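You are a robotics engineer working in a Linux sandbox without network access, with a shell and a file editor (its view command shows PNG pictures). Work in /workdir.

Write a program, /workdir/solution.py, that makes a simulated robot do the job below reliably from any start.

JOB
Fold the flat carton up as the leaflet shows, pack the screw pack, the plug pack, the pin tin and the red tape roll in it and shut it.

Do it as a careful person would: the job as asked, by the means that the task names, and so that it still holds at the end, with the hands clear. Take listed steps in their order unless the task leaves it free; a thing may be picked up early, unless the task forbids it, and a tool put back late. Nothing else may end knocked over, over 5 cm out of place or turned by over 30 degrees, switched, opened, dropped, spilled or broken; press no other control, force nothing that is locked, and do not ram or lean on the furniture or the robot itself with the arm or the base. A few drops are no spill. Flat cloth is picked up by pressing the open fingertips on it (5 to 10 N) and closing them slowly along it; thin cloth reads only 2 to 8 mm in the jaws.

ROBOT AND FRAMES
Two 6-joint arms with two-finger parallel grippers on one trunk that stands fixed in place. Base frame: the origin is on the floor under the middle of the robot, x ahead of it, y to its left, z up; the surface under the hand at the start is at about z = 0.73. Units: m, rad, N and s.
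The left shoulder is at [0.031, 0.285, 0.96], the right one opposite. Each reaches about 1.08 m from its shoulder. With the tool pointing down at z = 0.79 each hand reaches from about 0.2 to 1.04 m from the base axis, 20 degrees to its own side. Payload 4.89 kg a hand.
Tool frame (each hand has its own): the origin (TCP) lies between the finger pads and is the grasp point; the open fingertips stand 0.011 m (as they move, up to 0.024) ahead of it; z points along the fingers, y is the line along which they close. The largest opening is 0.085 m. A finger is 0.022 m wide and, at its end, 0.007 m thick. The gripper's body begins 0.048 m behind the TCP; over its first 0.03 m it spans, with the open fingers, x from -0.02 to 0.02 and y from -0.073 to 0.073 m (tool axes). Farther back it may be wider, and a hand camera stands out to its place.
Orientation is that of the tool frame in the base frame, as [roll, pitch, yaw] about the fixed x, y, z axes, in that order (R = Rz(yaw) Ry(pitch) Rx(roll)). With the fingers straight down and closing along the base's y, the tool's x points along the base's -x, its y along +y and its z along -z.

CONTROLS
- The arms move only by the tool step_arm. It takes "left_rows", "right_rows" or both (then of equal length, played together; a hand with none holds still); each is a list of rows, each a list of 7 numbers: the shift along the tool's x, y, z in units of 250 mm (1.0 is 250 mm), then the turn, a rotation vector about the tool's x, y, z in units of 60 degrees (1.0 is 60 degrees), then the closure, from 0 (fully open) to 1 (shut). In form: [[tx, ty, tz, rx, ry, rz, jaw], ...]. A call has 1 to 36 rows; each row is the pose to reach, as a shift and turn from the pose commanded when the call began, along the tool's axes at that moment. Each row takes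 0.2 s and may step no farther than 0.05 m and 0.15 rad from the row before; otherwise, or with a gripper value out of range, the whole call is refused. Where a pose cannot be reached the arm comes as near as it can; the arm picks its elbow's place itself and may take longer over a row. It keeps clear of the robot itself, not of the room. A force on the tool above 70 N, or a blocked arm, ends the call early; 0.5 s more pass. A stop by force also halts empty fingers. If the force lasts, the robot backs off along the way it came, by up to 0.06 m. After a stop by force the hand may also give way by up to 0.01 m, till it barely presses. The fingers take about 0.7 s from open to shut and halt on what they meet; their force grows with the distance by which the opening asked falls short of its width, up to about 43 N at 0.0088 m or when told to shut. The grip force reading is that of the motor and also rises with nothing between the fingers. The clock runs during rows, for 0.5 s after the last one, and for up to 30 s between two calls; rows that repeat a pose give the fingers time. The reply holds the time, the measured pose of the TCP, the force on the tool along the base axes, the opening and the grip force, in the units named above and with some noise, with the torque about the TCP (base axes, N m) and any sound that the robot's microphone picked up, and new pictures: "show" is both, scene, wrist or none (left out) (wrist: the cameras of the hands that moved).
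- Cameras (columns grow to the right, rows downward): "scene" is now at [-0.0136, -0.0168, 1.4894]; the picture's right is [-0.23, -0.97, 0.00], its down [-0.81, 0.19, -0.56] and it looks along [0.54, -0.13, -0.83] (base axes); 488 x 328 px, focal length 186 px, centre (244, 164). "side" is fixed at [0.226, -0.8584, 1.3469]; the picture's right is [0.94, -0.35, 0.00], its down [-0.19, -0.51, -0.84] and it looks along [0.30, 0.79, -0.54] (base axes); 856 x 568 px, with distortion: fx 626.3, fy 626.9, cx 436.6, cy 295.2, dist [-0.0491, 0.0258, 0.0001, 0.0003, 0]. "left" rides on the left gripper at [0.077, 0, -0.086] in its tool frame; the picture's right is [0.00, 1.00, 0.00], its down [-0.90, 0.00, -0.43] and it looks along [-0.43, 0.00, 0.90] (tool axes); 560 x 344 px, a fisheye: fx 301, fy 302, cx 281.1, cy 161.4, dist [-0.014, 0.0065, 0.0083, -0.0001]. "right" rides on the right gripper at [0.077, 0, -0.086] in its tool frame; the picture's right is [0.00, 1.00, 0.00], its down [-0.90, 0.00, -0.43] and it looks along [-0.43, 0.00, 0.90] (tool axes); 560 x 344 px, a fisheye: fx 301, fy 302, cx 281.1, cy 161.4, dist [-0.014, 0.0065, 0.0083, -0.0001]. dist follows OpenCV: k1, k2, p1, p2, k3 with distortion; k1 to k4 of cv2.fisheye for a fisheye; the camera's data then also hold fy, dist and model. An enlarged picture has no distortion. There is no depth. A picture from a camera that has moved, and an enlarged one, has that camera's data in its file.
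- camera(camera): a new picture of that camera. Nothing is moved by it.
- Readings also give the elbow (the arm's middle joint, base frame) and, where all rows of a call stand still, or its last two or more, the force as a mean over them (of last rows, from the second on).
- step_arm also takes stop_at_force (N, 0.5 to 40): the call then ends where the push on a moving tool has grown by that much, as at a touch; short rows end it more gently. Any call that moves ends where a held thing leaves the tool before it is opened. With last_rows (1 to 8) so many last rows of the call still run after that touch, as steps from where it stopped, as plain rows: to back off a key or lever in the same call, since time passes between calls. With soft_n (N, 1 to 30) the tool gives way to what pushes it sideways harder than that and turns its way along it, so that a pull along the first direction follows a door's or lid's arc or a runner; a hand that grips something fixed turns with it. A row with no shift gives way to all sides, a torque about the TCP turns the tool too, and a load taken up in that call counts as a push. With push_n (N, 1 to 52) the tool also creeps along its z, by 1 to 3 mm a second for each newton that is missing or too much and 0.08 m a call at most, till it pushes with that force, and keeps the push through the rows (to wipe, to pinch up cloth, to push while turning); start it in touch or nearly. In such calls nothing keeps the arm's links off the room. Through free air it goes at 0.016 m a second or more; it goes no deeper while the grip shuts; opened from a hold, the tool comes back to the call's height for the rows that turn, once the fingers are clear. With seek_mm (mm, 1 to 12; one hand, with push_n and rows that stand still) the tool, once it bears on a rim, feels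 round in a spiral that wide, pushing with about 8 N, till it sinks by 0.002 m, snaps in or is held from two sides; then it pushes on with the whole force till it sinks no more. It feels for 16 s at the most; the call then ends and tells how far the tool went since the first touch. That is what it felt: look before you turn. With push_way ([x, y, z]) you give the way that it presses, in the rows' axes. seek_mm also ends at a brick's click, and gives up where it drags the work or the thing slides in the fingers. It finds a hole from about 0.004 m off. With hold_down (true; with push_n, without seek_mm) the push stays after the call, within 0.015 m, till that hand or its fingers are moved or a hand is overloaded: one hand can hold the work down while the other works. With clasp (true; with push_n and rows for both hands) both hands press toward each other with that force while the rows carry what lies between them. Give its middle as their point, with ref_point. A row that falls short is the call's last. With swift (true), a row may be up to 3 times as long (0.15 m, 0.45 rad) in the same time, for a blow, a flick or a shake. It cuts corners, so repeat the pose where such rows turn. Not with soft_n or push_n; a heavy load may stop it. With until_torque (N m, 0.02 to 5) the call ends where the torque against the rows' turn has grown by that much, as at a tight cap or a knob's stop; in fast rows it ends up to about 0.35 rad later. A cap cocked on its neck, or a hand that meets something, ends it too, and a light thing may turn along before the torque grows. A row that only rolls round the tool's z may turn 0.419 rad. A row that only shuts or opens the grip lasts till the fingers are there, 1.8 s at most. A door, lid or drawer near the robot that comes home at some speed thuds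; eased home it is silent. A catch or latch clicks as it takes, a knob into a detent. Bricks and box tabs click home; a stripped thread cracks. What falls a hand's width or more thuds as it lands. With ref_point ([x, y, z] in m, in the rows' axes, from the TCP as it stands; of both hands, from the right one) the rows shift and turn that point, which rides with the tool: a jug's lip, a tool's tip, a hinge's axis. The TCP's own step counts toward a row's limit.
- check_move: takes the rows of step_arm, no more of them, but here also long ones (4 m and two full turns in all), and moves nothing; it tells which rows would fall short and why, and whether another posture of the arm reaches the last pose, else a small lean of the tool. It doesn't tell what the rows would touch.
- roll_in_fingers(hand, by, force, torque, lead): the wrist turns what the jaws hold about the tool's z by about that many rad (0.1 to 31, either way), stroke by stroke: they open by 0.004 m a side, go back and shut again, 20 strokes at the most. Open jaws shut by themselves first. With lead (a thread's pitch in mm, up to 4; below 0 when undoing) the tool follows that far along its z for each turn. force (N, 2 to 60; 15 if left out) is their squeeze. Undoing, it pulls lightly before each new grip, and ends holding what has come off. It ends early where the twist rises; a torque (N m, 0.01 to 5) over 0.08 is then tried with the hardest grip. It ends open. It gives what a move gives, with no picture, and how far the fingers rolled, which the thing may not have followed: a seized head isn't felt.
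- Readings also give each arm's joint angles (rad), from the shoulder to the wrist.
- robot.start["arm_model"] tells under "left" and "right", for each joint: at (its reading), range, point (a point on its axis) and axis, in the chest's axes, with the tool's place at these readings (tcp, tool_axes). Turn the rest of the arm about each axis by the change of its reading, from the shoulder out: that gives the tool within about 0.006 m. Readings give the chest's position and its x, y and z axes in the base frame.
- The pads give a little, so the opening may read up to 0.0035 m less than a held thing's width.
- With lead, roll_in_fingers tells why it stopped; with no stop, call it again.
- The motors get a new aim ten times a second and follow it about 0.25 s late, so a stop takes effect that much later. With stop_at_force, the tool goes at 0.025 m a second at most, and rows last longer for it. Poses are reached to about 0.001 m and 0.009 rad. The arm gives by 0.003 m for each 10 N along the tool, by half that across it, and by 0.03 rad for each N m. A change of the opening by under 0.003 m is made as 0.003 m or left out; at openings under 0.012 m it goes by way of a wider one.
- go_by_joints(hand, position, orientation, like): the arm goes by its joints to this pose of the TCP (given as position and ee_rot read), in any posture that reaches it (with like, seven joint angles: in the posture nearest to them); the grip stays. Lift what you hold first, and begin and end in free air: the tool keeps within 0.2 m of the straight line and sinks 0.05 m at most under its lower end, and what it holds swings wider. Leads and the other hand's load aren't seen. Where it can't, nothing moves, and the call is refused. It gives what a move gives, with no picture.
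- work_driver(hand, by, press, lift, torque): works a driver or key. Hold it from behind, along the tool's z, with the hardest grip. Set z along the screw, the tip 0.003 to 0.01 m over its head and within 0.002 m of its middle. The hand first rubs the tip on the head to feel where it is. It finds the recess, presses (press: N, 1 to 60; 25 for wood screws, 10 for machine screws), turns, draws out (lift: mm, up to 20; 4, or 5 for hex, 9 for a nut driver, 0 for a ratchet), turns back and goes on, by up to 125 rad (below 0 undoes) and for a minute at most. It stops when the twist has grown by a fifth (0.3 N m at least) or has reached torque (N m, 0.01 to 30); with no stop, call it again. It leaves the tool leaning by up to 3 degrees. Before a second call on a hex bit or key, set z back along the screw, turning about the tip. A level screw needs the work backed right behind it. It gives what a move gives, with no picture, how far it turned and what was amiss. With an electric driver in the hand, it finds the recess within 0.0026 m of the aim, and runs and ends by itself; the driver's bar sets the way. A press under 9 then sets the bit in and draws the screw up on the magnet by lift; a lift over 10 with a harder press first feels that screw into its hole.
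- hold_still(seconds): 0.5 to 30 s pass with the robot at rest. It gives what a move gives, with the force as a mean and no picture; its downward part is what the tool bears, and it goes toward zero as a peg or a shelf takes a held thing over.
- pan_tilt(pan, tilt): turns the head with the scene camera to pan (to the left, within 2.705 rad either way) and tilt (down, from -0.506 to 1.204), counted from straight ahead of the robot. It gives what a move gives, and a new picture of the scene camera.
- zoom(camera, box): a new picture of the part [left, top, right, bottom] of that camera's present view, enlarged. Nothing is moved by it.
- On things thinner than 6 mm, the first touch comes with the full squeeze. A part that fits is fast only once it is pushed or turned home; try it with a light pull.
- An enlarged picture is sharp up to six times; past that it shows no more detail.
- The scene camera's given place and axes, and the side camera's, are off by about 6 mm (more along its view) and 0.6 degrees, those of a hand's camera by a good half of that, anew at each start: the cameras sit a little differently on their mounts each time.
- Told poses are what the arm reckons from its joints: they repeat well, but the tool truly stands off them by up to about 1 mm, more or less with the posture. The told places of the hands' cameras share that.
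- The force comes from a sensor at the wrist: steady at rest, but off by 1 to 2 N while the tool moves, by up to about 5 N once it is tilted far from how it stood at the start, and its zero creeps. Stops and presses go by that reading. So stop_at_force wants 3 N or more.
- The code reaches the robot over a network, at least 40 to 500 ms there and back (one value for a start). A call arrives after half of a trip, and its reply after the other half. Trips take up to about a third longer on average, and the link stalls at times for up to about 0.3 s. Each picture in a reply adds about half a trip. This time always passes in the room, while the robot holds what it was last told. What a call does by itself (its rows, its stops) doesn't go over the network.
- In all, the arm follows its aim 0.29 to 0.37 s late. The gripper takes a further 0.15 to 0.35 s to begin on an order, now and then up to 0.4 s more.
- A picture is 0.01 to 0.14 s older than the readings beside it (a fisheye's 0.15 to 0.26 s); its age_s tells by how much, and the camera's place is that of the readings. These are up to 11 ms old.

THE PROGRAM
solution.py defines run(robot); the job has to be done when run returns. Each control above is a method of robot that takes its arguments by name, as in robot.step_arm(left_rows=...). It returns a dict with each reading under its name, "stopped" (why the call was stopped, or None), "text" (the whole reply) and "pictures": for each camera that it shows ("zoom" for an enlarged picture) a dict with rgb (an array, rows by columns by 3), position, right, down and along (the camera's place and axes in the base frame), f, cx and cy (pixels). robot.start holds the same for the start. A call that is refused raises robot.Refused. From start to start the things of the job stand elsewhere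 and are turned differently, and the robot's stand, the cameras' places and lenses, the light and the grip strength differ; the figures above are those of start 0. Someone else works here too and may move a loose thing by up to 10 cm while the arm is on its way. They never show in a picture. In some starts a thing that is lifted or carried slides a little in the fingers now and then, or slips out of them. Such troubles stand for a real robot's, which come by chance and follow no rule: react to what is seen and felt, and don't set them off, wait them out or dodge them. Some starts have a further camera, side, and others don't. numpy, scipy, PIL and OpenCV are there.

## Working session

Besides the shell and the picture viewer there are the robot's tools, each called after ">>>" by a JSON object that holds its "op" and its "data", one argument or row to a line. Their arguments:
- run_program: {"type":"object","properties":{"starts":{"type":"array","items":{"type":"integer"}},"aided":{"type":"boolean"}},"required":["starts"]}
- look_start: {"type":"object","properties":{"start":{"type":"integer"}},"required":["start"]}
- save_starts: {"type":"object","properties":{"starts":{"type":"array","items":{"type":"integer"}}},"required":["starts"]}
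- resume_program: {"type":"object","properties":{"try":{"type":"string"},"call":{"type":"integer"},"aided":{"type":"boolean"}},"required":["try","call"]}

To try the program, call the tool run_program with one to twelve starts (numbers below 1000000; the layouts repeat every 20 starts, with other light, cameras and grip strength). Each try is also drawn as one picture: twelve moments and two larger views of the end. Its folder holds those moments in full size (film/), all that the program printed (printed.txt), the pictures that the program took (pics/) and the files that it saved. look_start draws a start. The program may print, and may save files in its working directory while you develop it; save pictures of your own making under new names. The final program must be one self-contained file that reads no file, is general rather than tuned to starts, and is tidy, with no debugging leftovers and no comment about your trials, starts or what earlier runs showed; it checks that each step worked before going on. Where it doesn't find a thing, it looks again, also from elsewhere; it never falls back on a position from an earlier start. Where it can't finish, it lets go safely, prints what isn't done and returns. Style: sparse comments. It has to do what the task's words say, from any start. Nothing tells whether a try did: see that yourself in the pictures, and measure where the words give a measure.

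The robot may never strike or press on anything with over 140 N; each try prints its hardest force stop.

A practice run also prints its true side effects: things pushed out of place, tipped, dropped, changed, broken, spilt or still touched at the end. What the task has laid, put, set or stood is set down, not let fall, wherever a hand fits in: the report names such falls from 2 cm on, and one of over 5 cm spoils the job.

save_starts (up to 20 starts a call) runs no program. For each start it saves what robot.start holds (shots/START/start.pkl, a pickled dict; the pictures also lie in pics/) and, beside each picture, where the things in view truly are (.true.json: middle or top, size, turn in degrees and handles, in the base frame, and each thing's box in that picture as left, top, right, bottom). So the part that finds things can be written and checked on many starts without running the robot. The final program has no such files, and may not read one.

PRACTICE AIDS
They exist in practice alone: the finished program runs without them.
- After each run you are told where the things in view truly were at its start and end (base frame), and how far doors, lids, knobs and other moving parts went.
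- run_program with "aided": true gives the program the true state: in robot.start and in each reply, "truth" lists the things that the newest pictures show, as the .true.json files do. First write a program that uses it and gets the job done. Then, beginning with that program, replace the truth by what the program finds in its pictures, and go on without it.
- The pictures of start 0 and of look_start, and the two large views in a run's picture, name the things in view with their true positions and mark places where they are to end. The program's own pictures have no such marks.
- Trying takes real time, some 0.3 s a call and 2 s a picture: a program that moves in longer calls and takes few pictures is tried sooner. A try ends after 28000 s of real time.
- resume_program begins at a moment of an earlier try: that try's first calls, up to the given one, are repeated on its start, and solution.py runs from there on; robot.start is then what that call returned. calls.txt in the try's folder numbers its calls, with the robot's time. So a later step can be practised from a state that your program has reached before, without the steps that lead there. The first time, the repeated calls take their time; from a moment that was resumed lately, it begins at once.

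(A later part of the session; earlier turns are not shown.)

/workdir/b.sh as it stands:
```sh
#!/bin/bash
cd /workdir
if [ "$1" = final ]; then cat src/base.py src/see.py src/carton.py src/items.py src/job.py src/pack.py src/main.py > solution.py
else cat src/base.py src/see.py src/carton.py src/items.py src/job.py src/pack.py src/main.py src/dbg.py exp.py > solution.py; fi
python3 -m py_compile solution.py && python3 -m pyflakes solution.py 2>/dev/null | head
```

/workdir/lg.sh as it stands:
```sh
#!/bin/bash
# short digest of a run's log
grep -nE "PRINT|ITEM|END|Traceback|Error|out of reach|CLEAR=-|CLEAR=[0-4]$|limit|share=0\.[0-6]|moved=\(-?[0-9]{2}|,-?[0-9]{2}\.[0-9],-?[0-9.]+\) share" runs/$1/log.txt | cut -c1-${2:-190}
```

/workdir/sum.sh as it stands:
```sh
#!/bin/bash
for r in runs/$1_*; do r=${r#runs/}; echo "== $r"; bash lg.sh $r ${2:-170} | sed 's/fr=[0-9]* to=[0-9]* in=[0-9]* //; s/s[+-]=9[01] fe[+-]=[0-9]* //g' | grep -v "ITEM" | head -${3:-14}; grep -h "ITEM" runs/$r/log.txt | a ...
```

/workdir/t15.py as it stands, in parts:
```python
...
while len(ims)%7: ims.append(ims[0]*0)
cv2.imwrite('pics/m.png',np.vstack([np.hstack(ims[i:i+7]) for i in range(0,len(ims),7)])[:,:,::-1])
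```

>>> {"op": "run_program", "data": {
  "starts": [144,159,141,149,151,162]
}}

```text
start 144: the program ran to its end; ended at 713 s after 258 calls; force stops 0; side effects: none; picture: runs/072_start144/film.png
truly, at the start (base frame, m): flat carton middle [0.442, -0.046, 0.743], turned 168.0 degrees; screw pack middle [0.469, 0.226, 0.752], turned -35.0 degrees; flat carton inside top [0.442, -0.048, 0.745], turned 168.0 degrees; plug pack middle [0.575, 0.258, 0.752], turned 73.0 degrees; pin tin middle [0.619, -0.38, 0.751], turned -149.0 degrees; red tape roll middle [0.491, -0.405, 0.751], turned 44.0 degrees; flat carton left lid wing middle [0.497, -0.27, 0.743], turned to 0.0 degrees (shut 90.0, open 0.0); flat carton left back ear middle [0.529, -0.171, 0.743], turned to 0.0 degrees (shut 90.0, open 0.0); flat carton inner wall middle [0.476, 0.111, 0.743], turned to 0.0 degrees (shut 90.0, open 0.0); flat carton wall top middle [0.47, 0.083, 0.743], turned to -0.0 degrees (shut 90.0, open 0.0); flat carton left front ear middle [0.573, 0.033, 0.743], turned to -0.0 degrees (shut 90.0, open 0.0); flat carton lid middle [0.399, -0.245, 0.743], turned to 0.0 degrees (shut 90.0, open 0.0); flat carton left side middle [0.551, -0.07, 0.743], turned to -0.0 degrees (shut 90.0, open 0.0); flat carton front wall middle [0.464, 0.055, 0.743], turned to -0.0 degrees (shut 90.0, open 0.0); flat carton board middle [0.498, -0.096, 0.736], turned -93.0 degrees; flat carton leaflet middle [0.799, -0.056, 0.863], turned -90.0 degrees
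truly, at the end (base frame, m): flat carton middle [0.444, -0.045, 0.743], turned 168.0 degrees; screw pack middle [0.485, -0.024, 0.755], turned -102.0 degrees; flat carton inside top [0.444, -0.047, 0.745], turned 168.0 degrees; plug pack middle [0.4, -0.069, 0.755], turned -102.0 degrees; pin tin middle [0.466, -0.083, 0.754], turned -71.0 degrees; red tape roll middle [0.419, -0.012, 0.754], turned 107.0 degrees; flat carton wall top middle [0.46, 0.029, 0.794], turned to 90.2 degrees (shut 90.0, open 0.0); flat carton left back ear middle [0.485, -0.132, 0.768], turned to 89.5 degrees (shut 90.0, open 0.0); flat carton right front ear middle [0.404, 0.041, 0.768], turned to 89.6 degrees (shut 90.0, open 0.0); flat carton back wall middle [0.427, -0.123, 0.769], turned to 87.6 degrees (shut 90.0, open 0.0); flat carton front wall middle [0.461, 0.032, 0.769], turned to 89.4 degrees (shut 90.0, open 0.0); flat carton inner wall middle [0.459, 0.025, 0.769], turned to 89.0 degrees (shut 90.0, open 0.0); flat carton lid flap middle [0.458, 0.021, 0.767], turned to 85.0 degrees (shut 90.0, open 0.0); flat carton left front ear middle [0.516, 0.017, 0.768], turned to 89.6 degrees (shut 90.0, open 0.0); flat carton right back ear middle [0.371, -0.107, 0.768], turned to 89.5 degrees (shut 90.0, open 0.0); flat carton board middle [0.498, -0.096, 0.736], turned -93.0 degrees
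truly, parts that move: flat carton left lid wing turns from 90 (shut) to 0 (open) degrees: 0 at the start, 0 to 167.2 on the way, 98.2 at the end; flat carton left back ear turns from 90 (shut) to 0 (open) degrees: 0 at the start, -71.1 to 159.7 on the way, 89.5 at the end; flat carton inner wall turns from 90 (shut) to 0 (open) degrees: 0 at the start, 0 to 108.8 on the way, 89 at the end; flat carton wall top turns from 90 (shut) to 0 (open) degrees: -0 at the start, -0 to 98.4 on the way, 90.2 at the end; flat carton left front ear turns from 90 (shut) to 0 (open) degrees: -0 at the start, -71.1 to 155.8 on the way, 89.6 at the end; flat carton lid turns from 90 (shut) to 0 (open) degrees: 0 at the start, -0.9 to 94.7 on the way, 94.7 at the end; flat carton left side turns from 90 (shut) to 0 (open) degrees: -0 at the start, -0 to 158.6 on the way, 90.4 at the end; flat carton front wall turns from 90 (shut) to 0 (open) degrees: -0 at the start, -0.1 to 90.8 on the way, 89.4 at the end
The carton is folded, packed and shut.

start 159: the program ran to its end; ended at 748 s after 252 calls; force stops 0; side effects: none; picture: runs/072_start159/film.png
truly, at the start (base frame, m): flat carton middle [0.485, -0.126, 0.743], turned -3.0 degrees; screw pack middle [0.498, 0.26, 0.752], turned -108.0 degrees; flat carton inside top [0.486, -0.124, 0.745], turned -3.0 degrees; plug pack middle [0.59, 0.36, 0.752], turned 68.0 degrees; pin tin middle [0.624, -0.334, 0.751], turned 38.0 degrees; red tape roll middle [0.513, -0.386, 0.751], turned -146.0 degrees; flat carton right front ear middle [0.591, -0.237, 0.743], turned to -0.0 degrees (shut 90.0, open 0.0); flat carton right lid wing middle [0.598, 0.075, 0.743], turned to 0.0 degrees (shut 90.0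, open 0.0); flat carton lid middle [0.497, 0.077, 0.743], turned to 0.0 degrees (shut 90.0, open 0.0); flat carton lid flap middle [0.502, 0.172, 0.743], turned to 0.0 degrees (shut 90.0, open 0.0); flat carton back wall middle [0.491, -0.021, 0.743], turned to -0.0 degrees (shut 90.0, open 0.0); flat carton right back ear middle [0.603, -0.028, 0.743], turned to 0.0 degrees (shut 90.0, open 0.0); flat carton left lid wing middle [0.396, 0.086, 0.743], turned to 0.0 degrees (shut 90.0, open 0.0); flat carton board middle [0.541, -0.036, 0.736], turned -89.0 degrees; flat carton inner wall middle [0.476, -0.286, 0.743], turned to 0.0 degrees (shut 90.0, open 0.0); flat carton wall top middle [0.478, -0.258, 0.743], turned to -0.0 degrees (shut 90.0, open 0.0)
truly, at the end (base frame, m): flat carton middle [0.487, -0.127, 0.743], turned -5.0 degrees; screw pack middle [0.447, -0.152, 0.755], turned 85.0 degrees; flat carton inside top [0.487, -0.126, 0.745], turned -5.0 degrees; plug pack middle [0.526, -0.098, 0.755], turned -95.0 degrees; pin tin middle [0.46, -0.092, 0.754], turned 122.0 degrees; red tape roll middle [0.516, -0.16, 0.754], turned -44.0 degrees; flat carton wall top middle [0.481, -0.203, 0.793], turned to 90.7 degrees (shut 90.0, open 0.0); flat carton left back ear middle [0.435, -0.047, 0.768], turned to 89.5 degrees (shut 90.0, open 0.0); flat carton back wall middle [0.493, -0.048, 0.769], turned to 87.7 degrees (shut 90.0, open 0.0); flat carton front wall middle [0.48, -0.207, 0.769], turned to 89.4 degrees (shut 90.0, open 0.0); flat carton inner wall middle [0.481, -0.199, 0.769], turned to 88.5 degrees (shut 90.0, open 0.0); flat carton left front ear middle [0.424, -0.199, 0.768], turned to 89.6 degrees (shut 90.0, open 0.0); flat carton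 right front ear middle [0.537, -0.208, 0.768], turned to 89.6 degrees (shut 90.0, open 0.0); flat carton lid flap middle [0.481, -0.195, 0.766], turned to 84.8 degrees (shut 90.0, open 0.0); flat carton right back ear middle [0.551, -0.056, 0.768], turned to 89.5 degrees (shut 90.0, open 0.0); flat carton board middle [0.541, -0.036, 0.736], turned -89.0 degrees
truly, parts that move: flat carton right front ear turns from 90 (shut) to 0 (open) degrees: -0 at the start, -70.4 to 158 on the way, 89.6 at the end; flat carton right lid wing turns from 90 (shut) to 0 (open) degrees: 0 at the start, 0 to 166.5 on the way, 98.5 at the end; flat carton lid turns from 90 (shut) to 0 (open) degrees: 0 at the start, -1 to 94.9 on the way, 94.9 at the end; flat carton lid flap turns from 90 (shut) to 0 (open) degrees: 0 at the start, -3.3 to 114.1 on the way, 84.8 at the end; flat carton back wall turns from 90 (shut) to 0 (open) degrees: -0 at the start, -0 to 90.6 on the way, 87.7 at the end; flat carton right back ear turns from 90 (shut) to 0 (open) degrees: 0 at the start, -70.3 to 160.6 on the way, 89.5 at the end; flat carton left lid wing turns from 90 (shut) to 0 (open) degrees: 0 at the start, 0 to 167.9 on the way, 99.4 at the end; flat carton inner wall turns from 90 (shut) to 0 (open) degrees: 0 at the start, 0 to 109.1 on the way, 88.5 at the end
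The carton is folded, packed and shut.

start 141: the program ran to its end; ended at 785 s after 272 calls; force stops 0; side effects: none; picture: runs/072_start141/film.png
truly, at the start (base frame, m): flat carton middle [0.537, 0.037, 0.743], turned -179.0 degrees; screw pack middle [0.795, 0.207, 0.75], turned -44.0 degrees; flat carton inside top [0.537, 0.036, 0.745], turned -179.0 degrees; plug pack middle [0.703, 0.329, 0.748], turned 63.0 degrees; pin tin middle [0.752, -0.28, 0.751], turned 30.0 degrees; red tape roll middle [0.772, -0.354, 0.751], turned 178.0 degrees; flat carton lid middle [0.542, -0.166, 0.743], turned to 0.0 degrees (shut 90.0, open 0.0); flat carton lid flap middle [0.545, -0.26, 0.743], turned to 0.0 degrees (shut 90.0, open 0.0); flat carton right lid wing middle [0.441, -0.171, 0.743], turned to -0.0 degrees (shut 90.0, open 0.0); flat carton left lid wing middle [0.644, -0.166, 0.743], turned to 0.0 degrees (shut 90.0, open 0.0); flat carton back wall middle [0.54, -0.067, 0.743], turned to 0.0 degrees (shut 90.0, open 0.0); flat carton right back ear middle [0.428, -0.069, 0.743], turned to -0.0 degrees (shut 90.0, open 0.0); flat carton board middle [0.63, -0.088, 0.736], turned -90.0 degrees; flat carton left back ear middle [0.651, -0.063, 0.743], turned to 0.0 degrees (shut 90.0, open 0.0); flat carton inner wall middle [0.533, 0.198, 0.743], turned to 0.0 degrees (shut 90.0, open 0.0); flat carton right side middle [0.426, 0.035, 0.743], turned to -0.0 degrees (shut 90.0, open 0.0)
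truly, at the end (base frame, m): flat carton middle [0.539, 0.036, 0.743], turned -178.0 degrees; screw pack middle [0.575, 0.066, 0.755], turned -88.0 degrees; flat carton inside top [0.539, 0.035, 0.745], turned -178.0 degrees; plug pack middle [0.504, 0.003, 0.755], turned -88.0 degrees; pin tin middle [0.572, 0.005, 0.754], turned 137.0 degrees; red tape roll middle [0.509, 0.064, 0.754], turned -28.0 degrees; flat carton wall top middle [0.536, 0.112, 0.793], turned to 90.9 degrees (shut 90.0, open 0.0); flat carton right back ear middle [0.483, -0.041, 0.768], turned to 89.5 degrees (shut 90.0, open 0.0); flat carton right front ear middle [0.479, 0.11, 0.768], turned to 89.6 degrees (shut 90.0, open 0.0); flat carton back wall middle [0.541, -0.044, 0.769], turned to 87.6 degrees (shut 90.0, open 0.0); flat carton front wall middle [0.536, 0.116, 0.769], turned to 89.4 degrees (shut 90.0, open 0.0); flat carton inner wall middle [0.537, 0.109, 0.769], turned to 88.3 degrees (shut 90.0, open 0.0); flat carton lid flap middle [0.537, 0.104, 0.767], turned to 85.2 degrees (shut 90.0, open 0.0); flat carton left front ear middle [0.593, 0.114, 0.768], turned to 89.6 degrees (shut 90.0, open 0.0); flat carton left back ear middle [0.599, -0.038, 0.768], turned to 89.5 degrees (shut 90.0, open 0.0); flat carton board middle [0.63, -0.088, 0.736], turned -90.0 degrees
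truly, parts that move: flat carton lid turns from 90 (shut) to 0 (open) degrees: 0 at the start, -1 to 94.5 on the way, 94.5 at the end; flat carton lid flap turns from 90 (shut) to 0 (open) degrees: 0 at the start, -1.2 to 115.8 on the way, 85.2 at the end; flat carton right lid wing turns from 90 (shut) to 0 (open) degrees: -0 at the start, -0 to 167.3 on the way, 98.5 at the end; flat carton left lid wing turns from 90 (shut) to 0 (open) degrees: 0 at the start, 0 to 165.3 on the way, 97.1 at the end; flat carton back wall turns from 90 (shut) to 0 (open) degrees: 0 at the start, 0 to 90.6 on the way, 87.6 at the end; flat carton right back ear turns from 90 (shut) to 0 (open) degrees: -0 at the start, -70.6 to 159.9 on the way, 89.5 at the end; flat carton left back ear turns from 90 (shut) to 0 (open) degrees: 0 at the start, -68.3 to 161.8 on the way, 89.5 at the end; flat carton inner wall turns from 90 (shut) to 0 (open) degrees: 0 at the start, 0 to 110 on the way, 88.3 at the end
Trying again: the red tape roll slipped
Trying again: the red tape roll has moved
The carton is folded, packed and shut.

start 149: the program ran to its end; ended at 687 s after 255 calls; force stops 0; side effects: none; picture: runs/072_start149/film.png
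truly, at the start (base frame, m): flat carton middle [0.581, 0.095, 0.743], turned 164.0 degrees; screw pack middle [0.51, 0.338, 0.752], turned -88.0 degrees; flat carton inside top [0.58, 0.094, 0.745], turned 164.0 degrees; plug pack middle [0.596, 0.384, 0.752], turned 37.0 degrees; pin tin middle [0.515, -0.322, 0.751], turned -31.0 degrees; red tape roll middle [0.677, -0.326, 0.751], turned 135.0 degrees; flat carton lid flap middle [0.499, -0.191, 0.743], turned to 0.0 degrees (shut 90.0, open 0.0); flat carton lid middle [0.525, -0.1, 0.743], turned to -0.0 degrees (shut 90.0, open 0.0); flat carton inner wall middle [0.625, 0.25, 0.743], turned to -0.0 degrees (shut 90.0, open 0.0); flat carton left lid wing middle [0.622, -0.131, 0.743], turned to 0.0 degrees (shut 90.0, open 0.0); flat carton wall top middle [0.617, 0.223, 0.743], turned to -0.0 degrees (shut 90.0, open 0.0); flat carton right lid wing middle [0.427, -0.075, 0.743], turned to 0.0 degrees (shut 90.0, open 0.0); flat carton front wall middle [0.609, 0.196, 0.743], turned to -0.0 degrees (shut 90.0, open 0.0); flat carton back wall middle [0.552, -0.005, 0.743], turned to -0.0 degrees (shut 90.0, open 0.0); flat carton left front ear middle [0.717, 0.166, 0.743], turned to -0.0 degrees (shut 90.0, open 0.0); flat carton left back ear middle [0.66, -0.035, 0.743], turned to 0.0 degrees (shut 90.0, open 0.0)
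truly, at the end (base frame, m): flat carton middle [0.582, 0.095, 0.743], turned 165.0 degrees; screw pack middle [0.626, 0.114, 0.755], turned -105.0 degrees; flat carton inside top [0.581, 0.093, 0.745], turned 165.0 degrees; plug pack middle [0.538, 0.071, 0.755], turned -105.0 degrees; pin tin middle [0.603, 0.055, 0.754], turned 44.0 degrees; red tape roll middle [0.561, 0.129, 0.754], turned -150.0 degrees; flat carton right front ear middle [0.546, 0.183, 0.768], turned to 89.6 degrees (shut 90.0, open 0.0); flat carton back wall middle [0.561, 0.017, 0.769], turned to 87.6 degrees (shut 90.0, open 0.0); flat carton wall top middle [0.601, 0.168, 0.793], turned to 90.7 degrees (shut 90.0, open 0.0); flat carton right back ear middle [0.506, 0.036, 0.768], turned to 89.5 degrees (shut 90.0, open 0.0); flat carton left back ear middle [0.619, 0.006, 0.768], turned to 89.5 degrees (shut 90.0, open 0.0); flat carton front wall middle [0.602, 0.171, 0.769], turned to 89.4 degrees (shut 90.0, open 0.0); flat carton inner wall middle [0.6, 0.165, 0.769], turned to 88.5 degrees (shut 90.0, open 0.0); flat carton lid flap middle [0.599, 0.16, 0.767], turned to 85.0 degrees (shut 90.0, open 0.0); flat carton right side middle [0.498, 0.117, 0.769], turned to 90.5 degrees (shut 90.0, open 0.0); flat carton board middle [0.577, 0.026, 0.736], turned -91.0 degrees
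truly, parts that move: flat carton lid flap turns from 90 (shut) to 0 (open) degrees: 0 at the start, -4 to 114.1 on the way, 85 at the end; flat carton lid turns from 90 (shut) to 0 (open) degrees: -0 at the start, -0.9 to 94.7 on the way, 94.7 at the end; flat carton inner wall turns from 90 (shut) to 0 (open) degrees: -0 at the start, -0 to 108 on the way, 88.5 at the end; flat carton left lid wing turns from 90 (shut) to 0 (open) degrees: 0 at the start, 0 to 163 on the way, 95.8 at the end; flat carton wall top turns from 90 (shut) to 0 (open) degrees: -0 at the start, -0 to 98.4 on the way, 90.7 at the end; flat carton right lid wing turns from 90 (shut) to 0 (open) degrees: 0 at the start, 0 to 166.3 on the way, 97.7 at the end; flat carton front wall turns from 90 (shut) to 0 (open) degrees: -0 at the start, -0.1 to 90.8 on the way, 89.4 at the end; flat carton back wall turns from 90 (shut) to 0 (open) degrees: -0 at the start, -0 to 90.6 on the way, 87.6 at the end
The carton is folded, packed and shut.

start 151: the program ran to its end; ended at 686 s after 252 calls; force stops 0; side effects: none; picture: runs/072_start151/film.png
truly, at the start (base frame, m): flat carton middle [0.488, -0.123, 0.743], turned -13.0 degrees; screw pack middle [0.604, 0.305, 0.752], turned -3.0 degrees; flat carton inside top [0.488, -0.122, 0.745], turned -13.0 degrees; plug pack middle [0.469, 0.301, 0.752], turned 34.0 degrees; pin tin middle [0.622, -0.355, 0.751], turned 140.0 degrees; red tape roll middle [0.489, -0.437, 0.751], turned 87.0 degrees; flat carton leaflet middle [0.813, 0.097, 0.863], turned -89.0 degrees; flat carton right lid wing middle [0.634, 0.054, 0.743], turned to 0.0 degrees (shut 90.0, open 0.0); flat carton lid flap middle [0.556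, 0.166, 0.743], turned to 0.0 degrees (shut 90.0, open 0.0); flat carton lid middle [0.535, 0.074, 0.743], turned to 0.0 degrees (shut 90.0, open 0.0); flat carton right front ear middle [0.572, -0.251, 0.743], turned to -0.0 degrees (shut 90.0, open 0.0); flat carton right back ear middle [0.62, -0.048, 0.743], turned to 0.0 degrees (shut 90.0, open 0.0); flat carton back wall middle [0.512, -0.022, 0.743], turned to -0.0 degrees (shut 90.0, open 0.0); flat carton inner wall middle [0.451, -0.28, 0.743], turned to 0.0 degrees (shut 90.0, open 0.0); flat carton wall top middle [0.458, -0.253, 0.743], turned to -0.0 degrees (shut 90.0, open 0.0); flat carton left lid wing middle [0.437, 0.101, 0.743], turned to 0.0 degrees (shut 90.0, open 0.0)
truly, at the end (base frame, m): flat carton middle [0.49, -0.123, 0.743], turned -14.0 degrees; screw pack middle [0.448, -0.143, 0.755], turned -104.0 degrees; flat carton inside top [0.491, -0.122, 0.745], turned -14.0 degrees; plug pack middle [0.534, -0.1, 0.755], turned -104.0 degrees; red tape roll middle [0.513, -0.159, 0.754], turned 177.0 degrees; flat carton wall top middle [0.472, -0.197, 0.793], turned to 90.8 degrees (shut 90.0, open 0.0); flat carton left back ear middle [0.452, -0.036, 0.768], turned to 89.5 degrees (shut 90.0, open 0.0); flat carton front wall middle [0.471, -0.2, 0.769], turned to 89.4 degrees (shut 90.0, open 0.0); flat carton right front ear middle [0.527, -0.211, 0.768], turned to 89.6 degrees (shut 90.0, open 0.0); flat carton back wall middle [0.509, -0.046, 0.769], turned to 87.7 degrees (shut 90.0, open 0.0); flat carton inner wall middle [0.473, -0.193, 0.769], turned to 88.4 degrees (shut 90.0, open 0.0); flat carton lid flap middle [0.474, -0.189, 0.767], turned to 85.0 degrees (shut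 90.0, open 0.0); flat carton left front ear middle [0.417, -0.183, 0.768], turned to 89.6 degrees (shut 90.0, open 0.0); flat carton board middle [0.506, -0.052, 0.736], turned -93.0 degrees; flat carton right back ear middle [0.565, -0.063, 0.768], turned to 89.5 degrees (shut 90.0, open 0.0); flat carton left lid wing middle [0.415, -0.1, 0.771], turned to 98.9 degrees (shut 90.0, open 0.0)
truly, parts that move: flat carton right lid wing turns from 90 (shut) to 0 (open) degrees: 0 at the start, 0 to 166.7 on the way, 98.1 at the end; flat carton lid flap turns from 90 (shut) to 0 (open) degrees: 0 at the start, -1.2 to 115.8 on the way, 85 at the end; flat carton lid turns from 90 (shut) to 0 (open) degrees: 0 at the start, -1.1 to 94.7 on the way, 94.7 at the end; flat carton right front ear turns from 90 (shut) to 0 (open) degrees: -0 at the start, -70.6 to 155.5 on the way, 89.6 at the end; flat carton right back ear turns from 90 (shut) to 0 (open) degrees: 0 at the start, -70.5 to 159.8 on the way, 89.5 at the end; flat carton back wall turns from 90 (shut) to 0 (open) degrees: -0 at the start, -0 to 90.6 on the way, 87.7 at the end; flat carton inner wall turns from 90 (shut) to 0 (open) degrees: 0 at the start, 0 to 112.3 on the way, 88.4 at the end; flat carton wall top turns from 90 (shut) to 0 (open) degrees: -0 at the start, -0 to 98.4 on the way, 90.8 at the end
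The carton is folded, packed and shut.

start 162: the program ran to its end; ended at 811 s after 275 calls; force stops 0; side effects: none; picture: runs/072_start162/film.png
truly, at the start (base frame, m): flat carton middle [0.423, -0.034, 0.743], turned -14.0 degrees; screw pack middle [0.49, 0.412, 0.752], turned 10.0 degrees; flat carton inside top [0.424, -0.033, 0.745], turned -14.0 degrees; plug pack middle [0.37, 0.332, 0.752], turned 11.0 degrees; pin tin middle [0.424, -0.284, 0.751], turned -162.0 degrees; red tape roll middle [0.579, -0.179, 0.751], turned 10.0 degrees; flat carton right front ear middle [0.505, -0.164, 0.743], turned to -0.0 degrees (shut 90.0, open 0.0); flat carton inner wall middle [0.383, -0.19, 0.743], turned to 0.0 degrees (shut 90.0, open 0.0); flat carton wall top middle [0.39, -0.163, 0.743], turned to -0.0 degrees (shut 90.0, open 0.0); flat carton front wall middle [0.397, -0.135, 0.743], turned to -0.0 degrees (shut 90.0, open 0.0); flat carton right side middle [0.531, -0.062, 0.743], turned to 0.0 degrees (shut 90.0, open 0.0); flat carton lid flap middle [0.498, 0.254, 0.743], turned to 0.0 degrees (shut 90.0, open 0.0); flat carton board middle [0.451, 0.017, 0.736], turned -89.0 degrees; flat carton left front ear middle [0.289, -0.108, 0.743], turned to -0.0 degrees (shut 90.0, open 0.0); flat carton right back ear middle [0.557, 0.038, 0.743], turned to 0.0 degrees (shut 90.0, open 0.0); flat carton right lid wing middle [0.573, 0.14, 0.743], turned to 0.0 degrees (shut 90.0, open 0.0)
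truly, at the end (base frame, m): flat carton middle [0.427, -0.035, 0.743], turned -16.0 degrees; screw pack middle [0.383, -0.053, 0.755], turned -106.0 degrees; flat carton inside top [0.427, -0.033, 0.745], turned -16.0 degrees; plug pack middle [0.469, -0.014, 0.755], turned -106.0 degrees; pin tin middle [0.406, 0.004, 0.754], turned -97.0 degrees; red tape roll middle [0.449, -0.072, 0.754], turned 164.0 degrees; flat carton wall top middle [0.406, -0.108, 0.793], turned to 90.8 degrees (shut 90.0, open 0.0); flat carton right front ear middle [0.461, -0.123, 0.768], turned to 89.6 degrees (shut 90.0, open 0.0); flat carton left back ear middle [0.391, 0.054, 0.768], turned to 89.5 degrees (shut 90.0, open 0.0); flat carton back wall middle [0.448, 0.042, 0.769], turned to 87.7 degrees (shut 90.0, open 0.0); flat carton front wall middle [0.405, -0.111, 0.769], turned to 89.4 degrees (shut 90.0, open 0.0); flat carton inner wall middle [0.407, -0.104, 0.769], turned to 88.4 degrees (shut 90.0, open 0.0); flat carton lid flap middle [0.408, -0.1, 0.767], turned to 85.0 degrees (shut 90.0, open 0.0); flat carton right back ear middle [0.503, 0.023, 0.768], turned to 89.5 degrees (shut 90.0, open 0.0); flat carton left front ear middle [0.351, -0.092, 0.768], turned to 89.6 degrees (shut 90.0, open 0.0); flat carton board middle [0.451, 0.017, 0.736], turned -89.0 degrees
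truly, parts that move: flat carton right front ear turns from 90 (shut) to 0 (open) degrees: -0 at the start, -70.8 to 157.1 on the way, 89.6 at the end; flat carton inner wall turns from 90 (shut) to 0 (open) degrees: 0 at the start, 0 to 109.4 on the way, 88.4 at the end; flat carton wall top turns from 90 (shut) to 0 (open) degrees: -0 at the start, -0 to 98.4 on the way, 90.8 at the end; flat carton front wall turns from 90 (shut) to 0 (open) degrees: -0 at the start, -0.1 to 90.7 on the way, 89.4 at the end; flat carton right side turns from 90 (shut) to 0 (open) degrees: 0 at the start, 0 to 158.5 on the way, 91.4 at the end; flat carton lid flap turns from 90 (shut) to 0 (open) degrees: 0 at the start, -2.4 to 114.1 on the way, 85 at the end; flat carton left front ear turns from 90 (shut) to 0 (open) degrees: -0 at the start, -70.5 to 154.5 on the way, 89.6 at the end; flat carton right back ear turns from 90 (shut) to 0 (open) degrees: 0 at the start, -70.7 to 160.4 on the way, 89.5 at the end
Trying again: the pin tin slipped
Trying again: the red tape roll slipped
The carton is folded, packed and shut.
```

```bash
cd /workdir; bash sum.sh 072 130 8 | grep -v '^$' | cut -c1-170; cat > inside.py <<'E'
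"""inside.py RUNNO : the last look into the open box and the last picture of each start -> pics/m.png"""
import sys,glob,cv2,numpy as np
rows=[]
for r in sorted(glob.glob(f'runs/{sys.argv[1]}_*')):
    P=sorted(glob.glob(r+'/pics/*_left.png')+glob.glob(r+'/pics/*_right.png'),key=lambda f:int(f.split('/')[-1].split('_')[0]))
    N=sorted({int(f.split('/')[-1].split('_')[0]) for f in P})
    one=lambda n:[f for f in P if int(f.split('/')[-1].split('_')[0])==n][0]
    ims=[cv2.imread(one(n))[20:300,130:430] for n in (N[-3],N[-1])]
    cv2.putText(ims[0],r.split('start')[1],(5,20),0,.7,(255,255,255),2)
    rows.append(cv2.resize(np.vstack(ims),None,fx=.8,fy=.8,interpolation=cv2.INTER_AREA))
while len(rows)%6: rows.append(rows[0]*0)
cv2.imwrite('pics/m.png',np.vstack([np.hstack(rows[i:i+6]) for i in range(0,len(rows),6)]))
E
python3 inside.py 072
```

```text
== 072_start141
237:PRINT Trying again: the red tape roll slipped
248:PRINT Trying again: the red tape roll has moved
291:PRINT The carton is folded, packed and shut.
293:END  
share 0.70 share 0.15 share 0.99 share 1.00 share 0.99 share 1.00  GRASP room=88 yaw=43 gap=58  GRASP room=149 yaw=-66 gap=60  GRASP room=14 yaw=15 gap=66  GRASP room=139
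== 072_start144
270:PRINT The carton is folded, packed and shut.
272:END  
share 0.96 share 0.20 share 1.00 share 1.00  GRASP room=48 yaw=34 gap=58  GRASP room=150 yaw=-73 gap=60  GRASP room=74 yaw=0 gap=66  GRASP room=44 yaw=-15 gap=68 
== 072_start149
267:PRINT The carton is folded, packed and shut.
269:END  
share 0.12 share 0.34 share 0.97 share 0.98  GRASP room=24 yaw=88 gap=58  GRASP room=115 yaw=-37 gap=60  GRASP room=114 yaw=0 gap=66  GRASP room=115 yaw=-0 gap=68 
== 072_start151
269:PRINT The carton is folded, packed and shut.
271:END  
share 0.16 share 0.36 share 0.97 share 0.97  GRASP room=79 yaw=3 gap=58  GRASP room=98 yaw=-33 gap=60  GRASP room=90 yaw=15 gap=66  GRASP room=157 yaw=15 gap=68 
== 072_start159
265:PRINT The carton is folded, packed and shut.
267:END  
share 0.15 share 0.17 share 1.00 share 1.00  GRASP room=42 yaw=-72 gap=58  GRASP room=152 yaw=-67 gap=60  GRASP room=65 yaw=0 gap=66  GRASP room=106 yaw=15 gap=68 
== 072_start162
220:PRINT Trying again: the pin tin slipped
251:PRINT Trying again: the red tape roll slipped
294:PRINT The carton is folded, packed and shut.
296:END  
share 0.31 share 0.34 share 0.90 share 0.00 share 0.99 share 1.00  GRASP room=81 yaw=-10 gap=58  GRASP room=56 yaw=-11 gap=60  GRASP room=97 yaw=-15 gap=66  GRASP room=17
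```

View /workdir/pics/m.png

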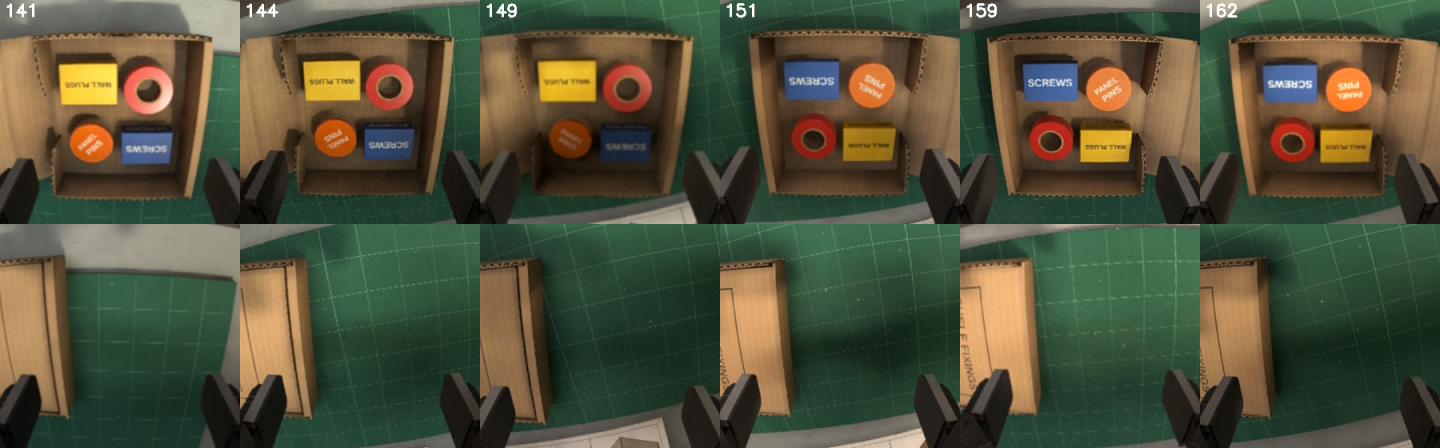

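```bash
cd /workdir; bash b.sh final; cp solution.py final_073.py; grep -nE "open\(|log\(|truth|pickle|snap" solution.py; grep -nE '#' solution.py | cut -c1-150
```

```text
14:FINGER_W, FINGER_T = 11 * MM, 6.5 * MM  # half width, thickness
15:HALF = 1.5 * MM  # half the card's thickness
170:# Ranges of hue and saturation. A second range is the colour as it looks in a glare.
200:        # The floor has the card's hue, but is paler or darker.
208:        if name == 'bright metal':  # brighter than the grey table
419:# Length, width and height; a round thing has no length.
487:HELD = 40, 5  # angles of the back wall and the lid while the wings and the flap are folded
519:        self.sides = (1, -1) if self.C[0, 0] > 0 else (-1, 1)  # far, near
707:        # Coming from the card's side nudges away anything that lies close to the edge.
810:        if self.angles['top'] > 30:  # Bent before, it no longer lifts the front wall and is drawn in over the ears.
899:        self.go(B, [self.on_lid(45, 0, 127, 0)] * 3 + [self.on_lid(45, 0, 130, 0)])  # pulls the lid's crease straight
981:        else:  # Pushed high up, a lid that is bent already would dip its wings behind the ears.
1013:    LANE = 0.165  # how far from the carton's middle line a loaded hand passes the open lid
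1077:            if name not in self.fallen | self.laid:  # it lies on the mat or lower
```

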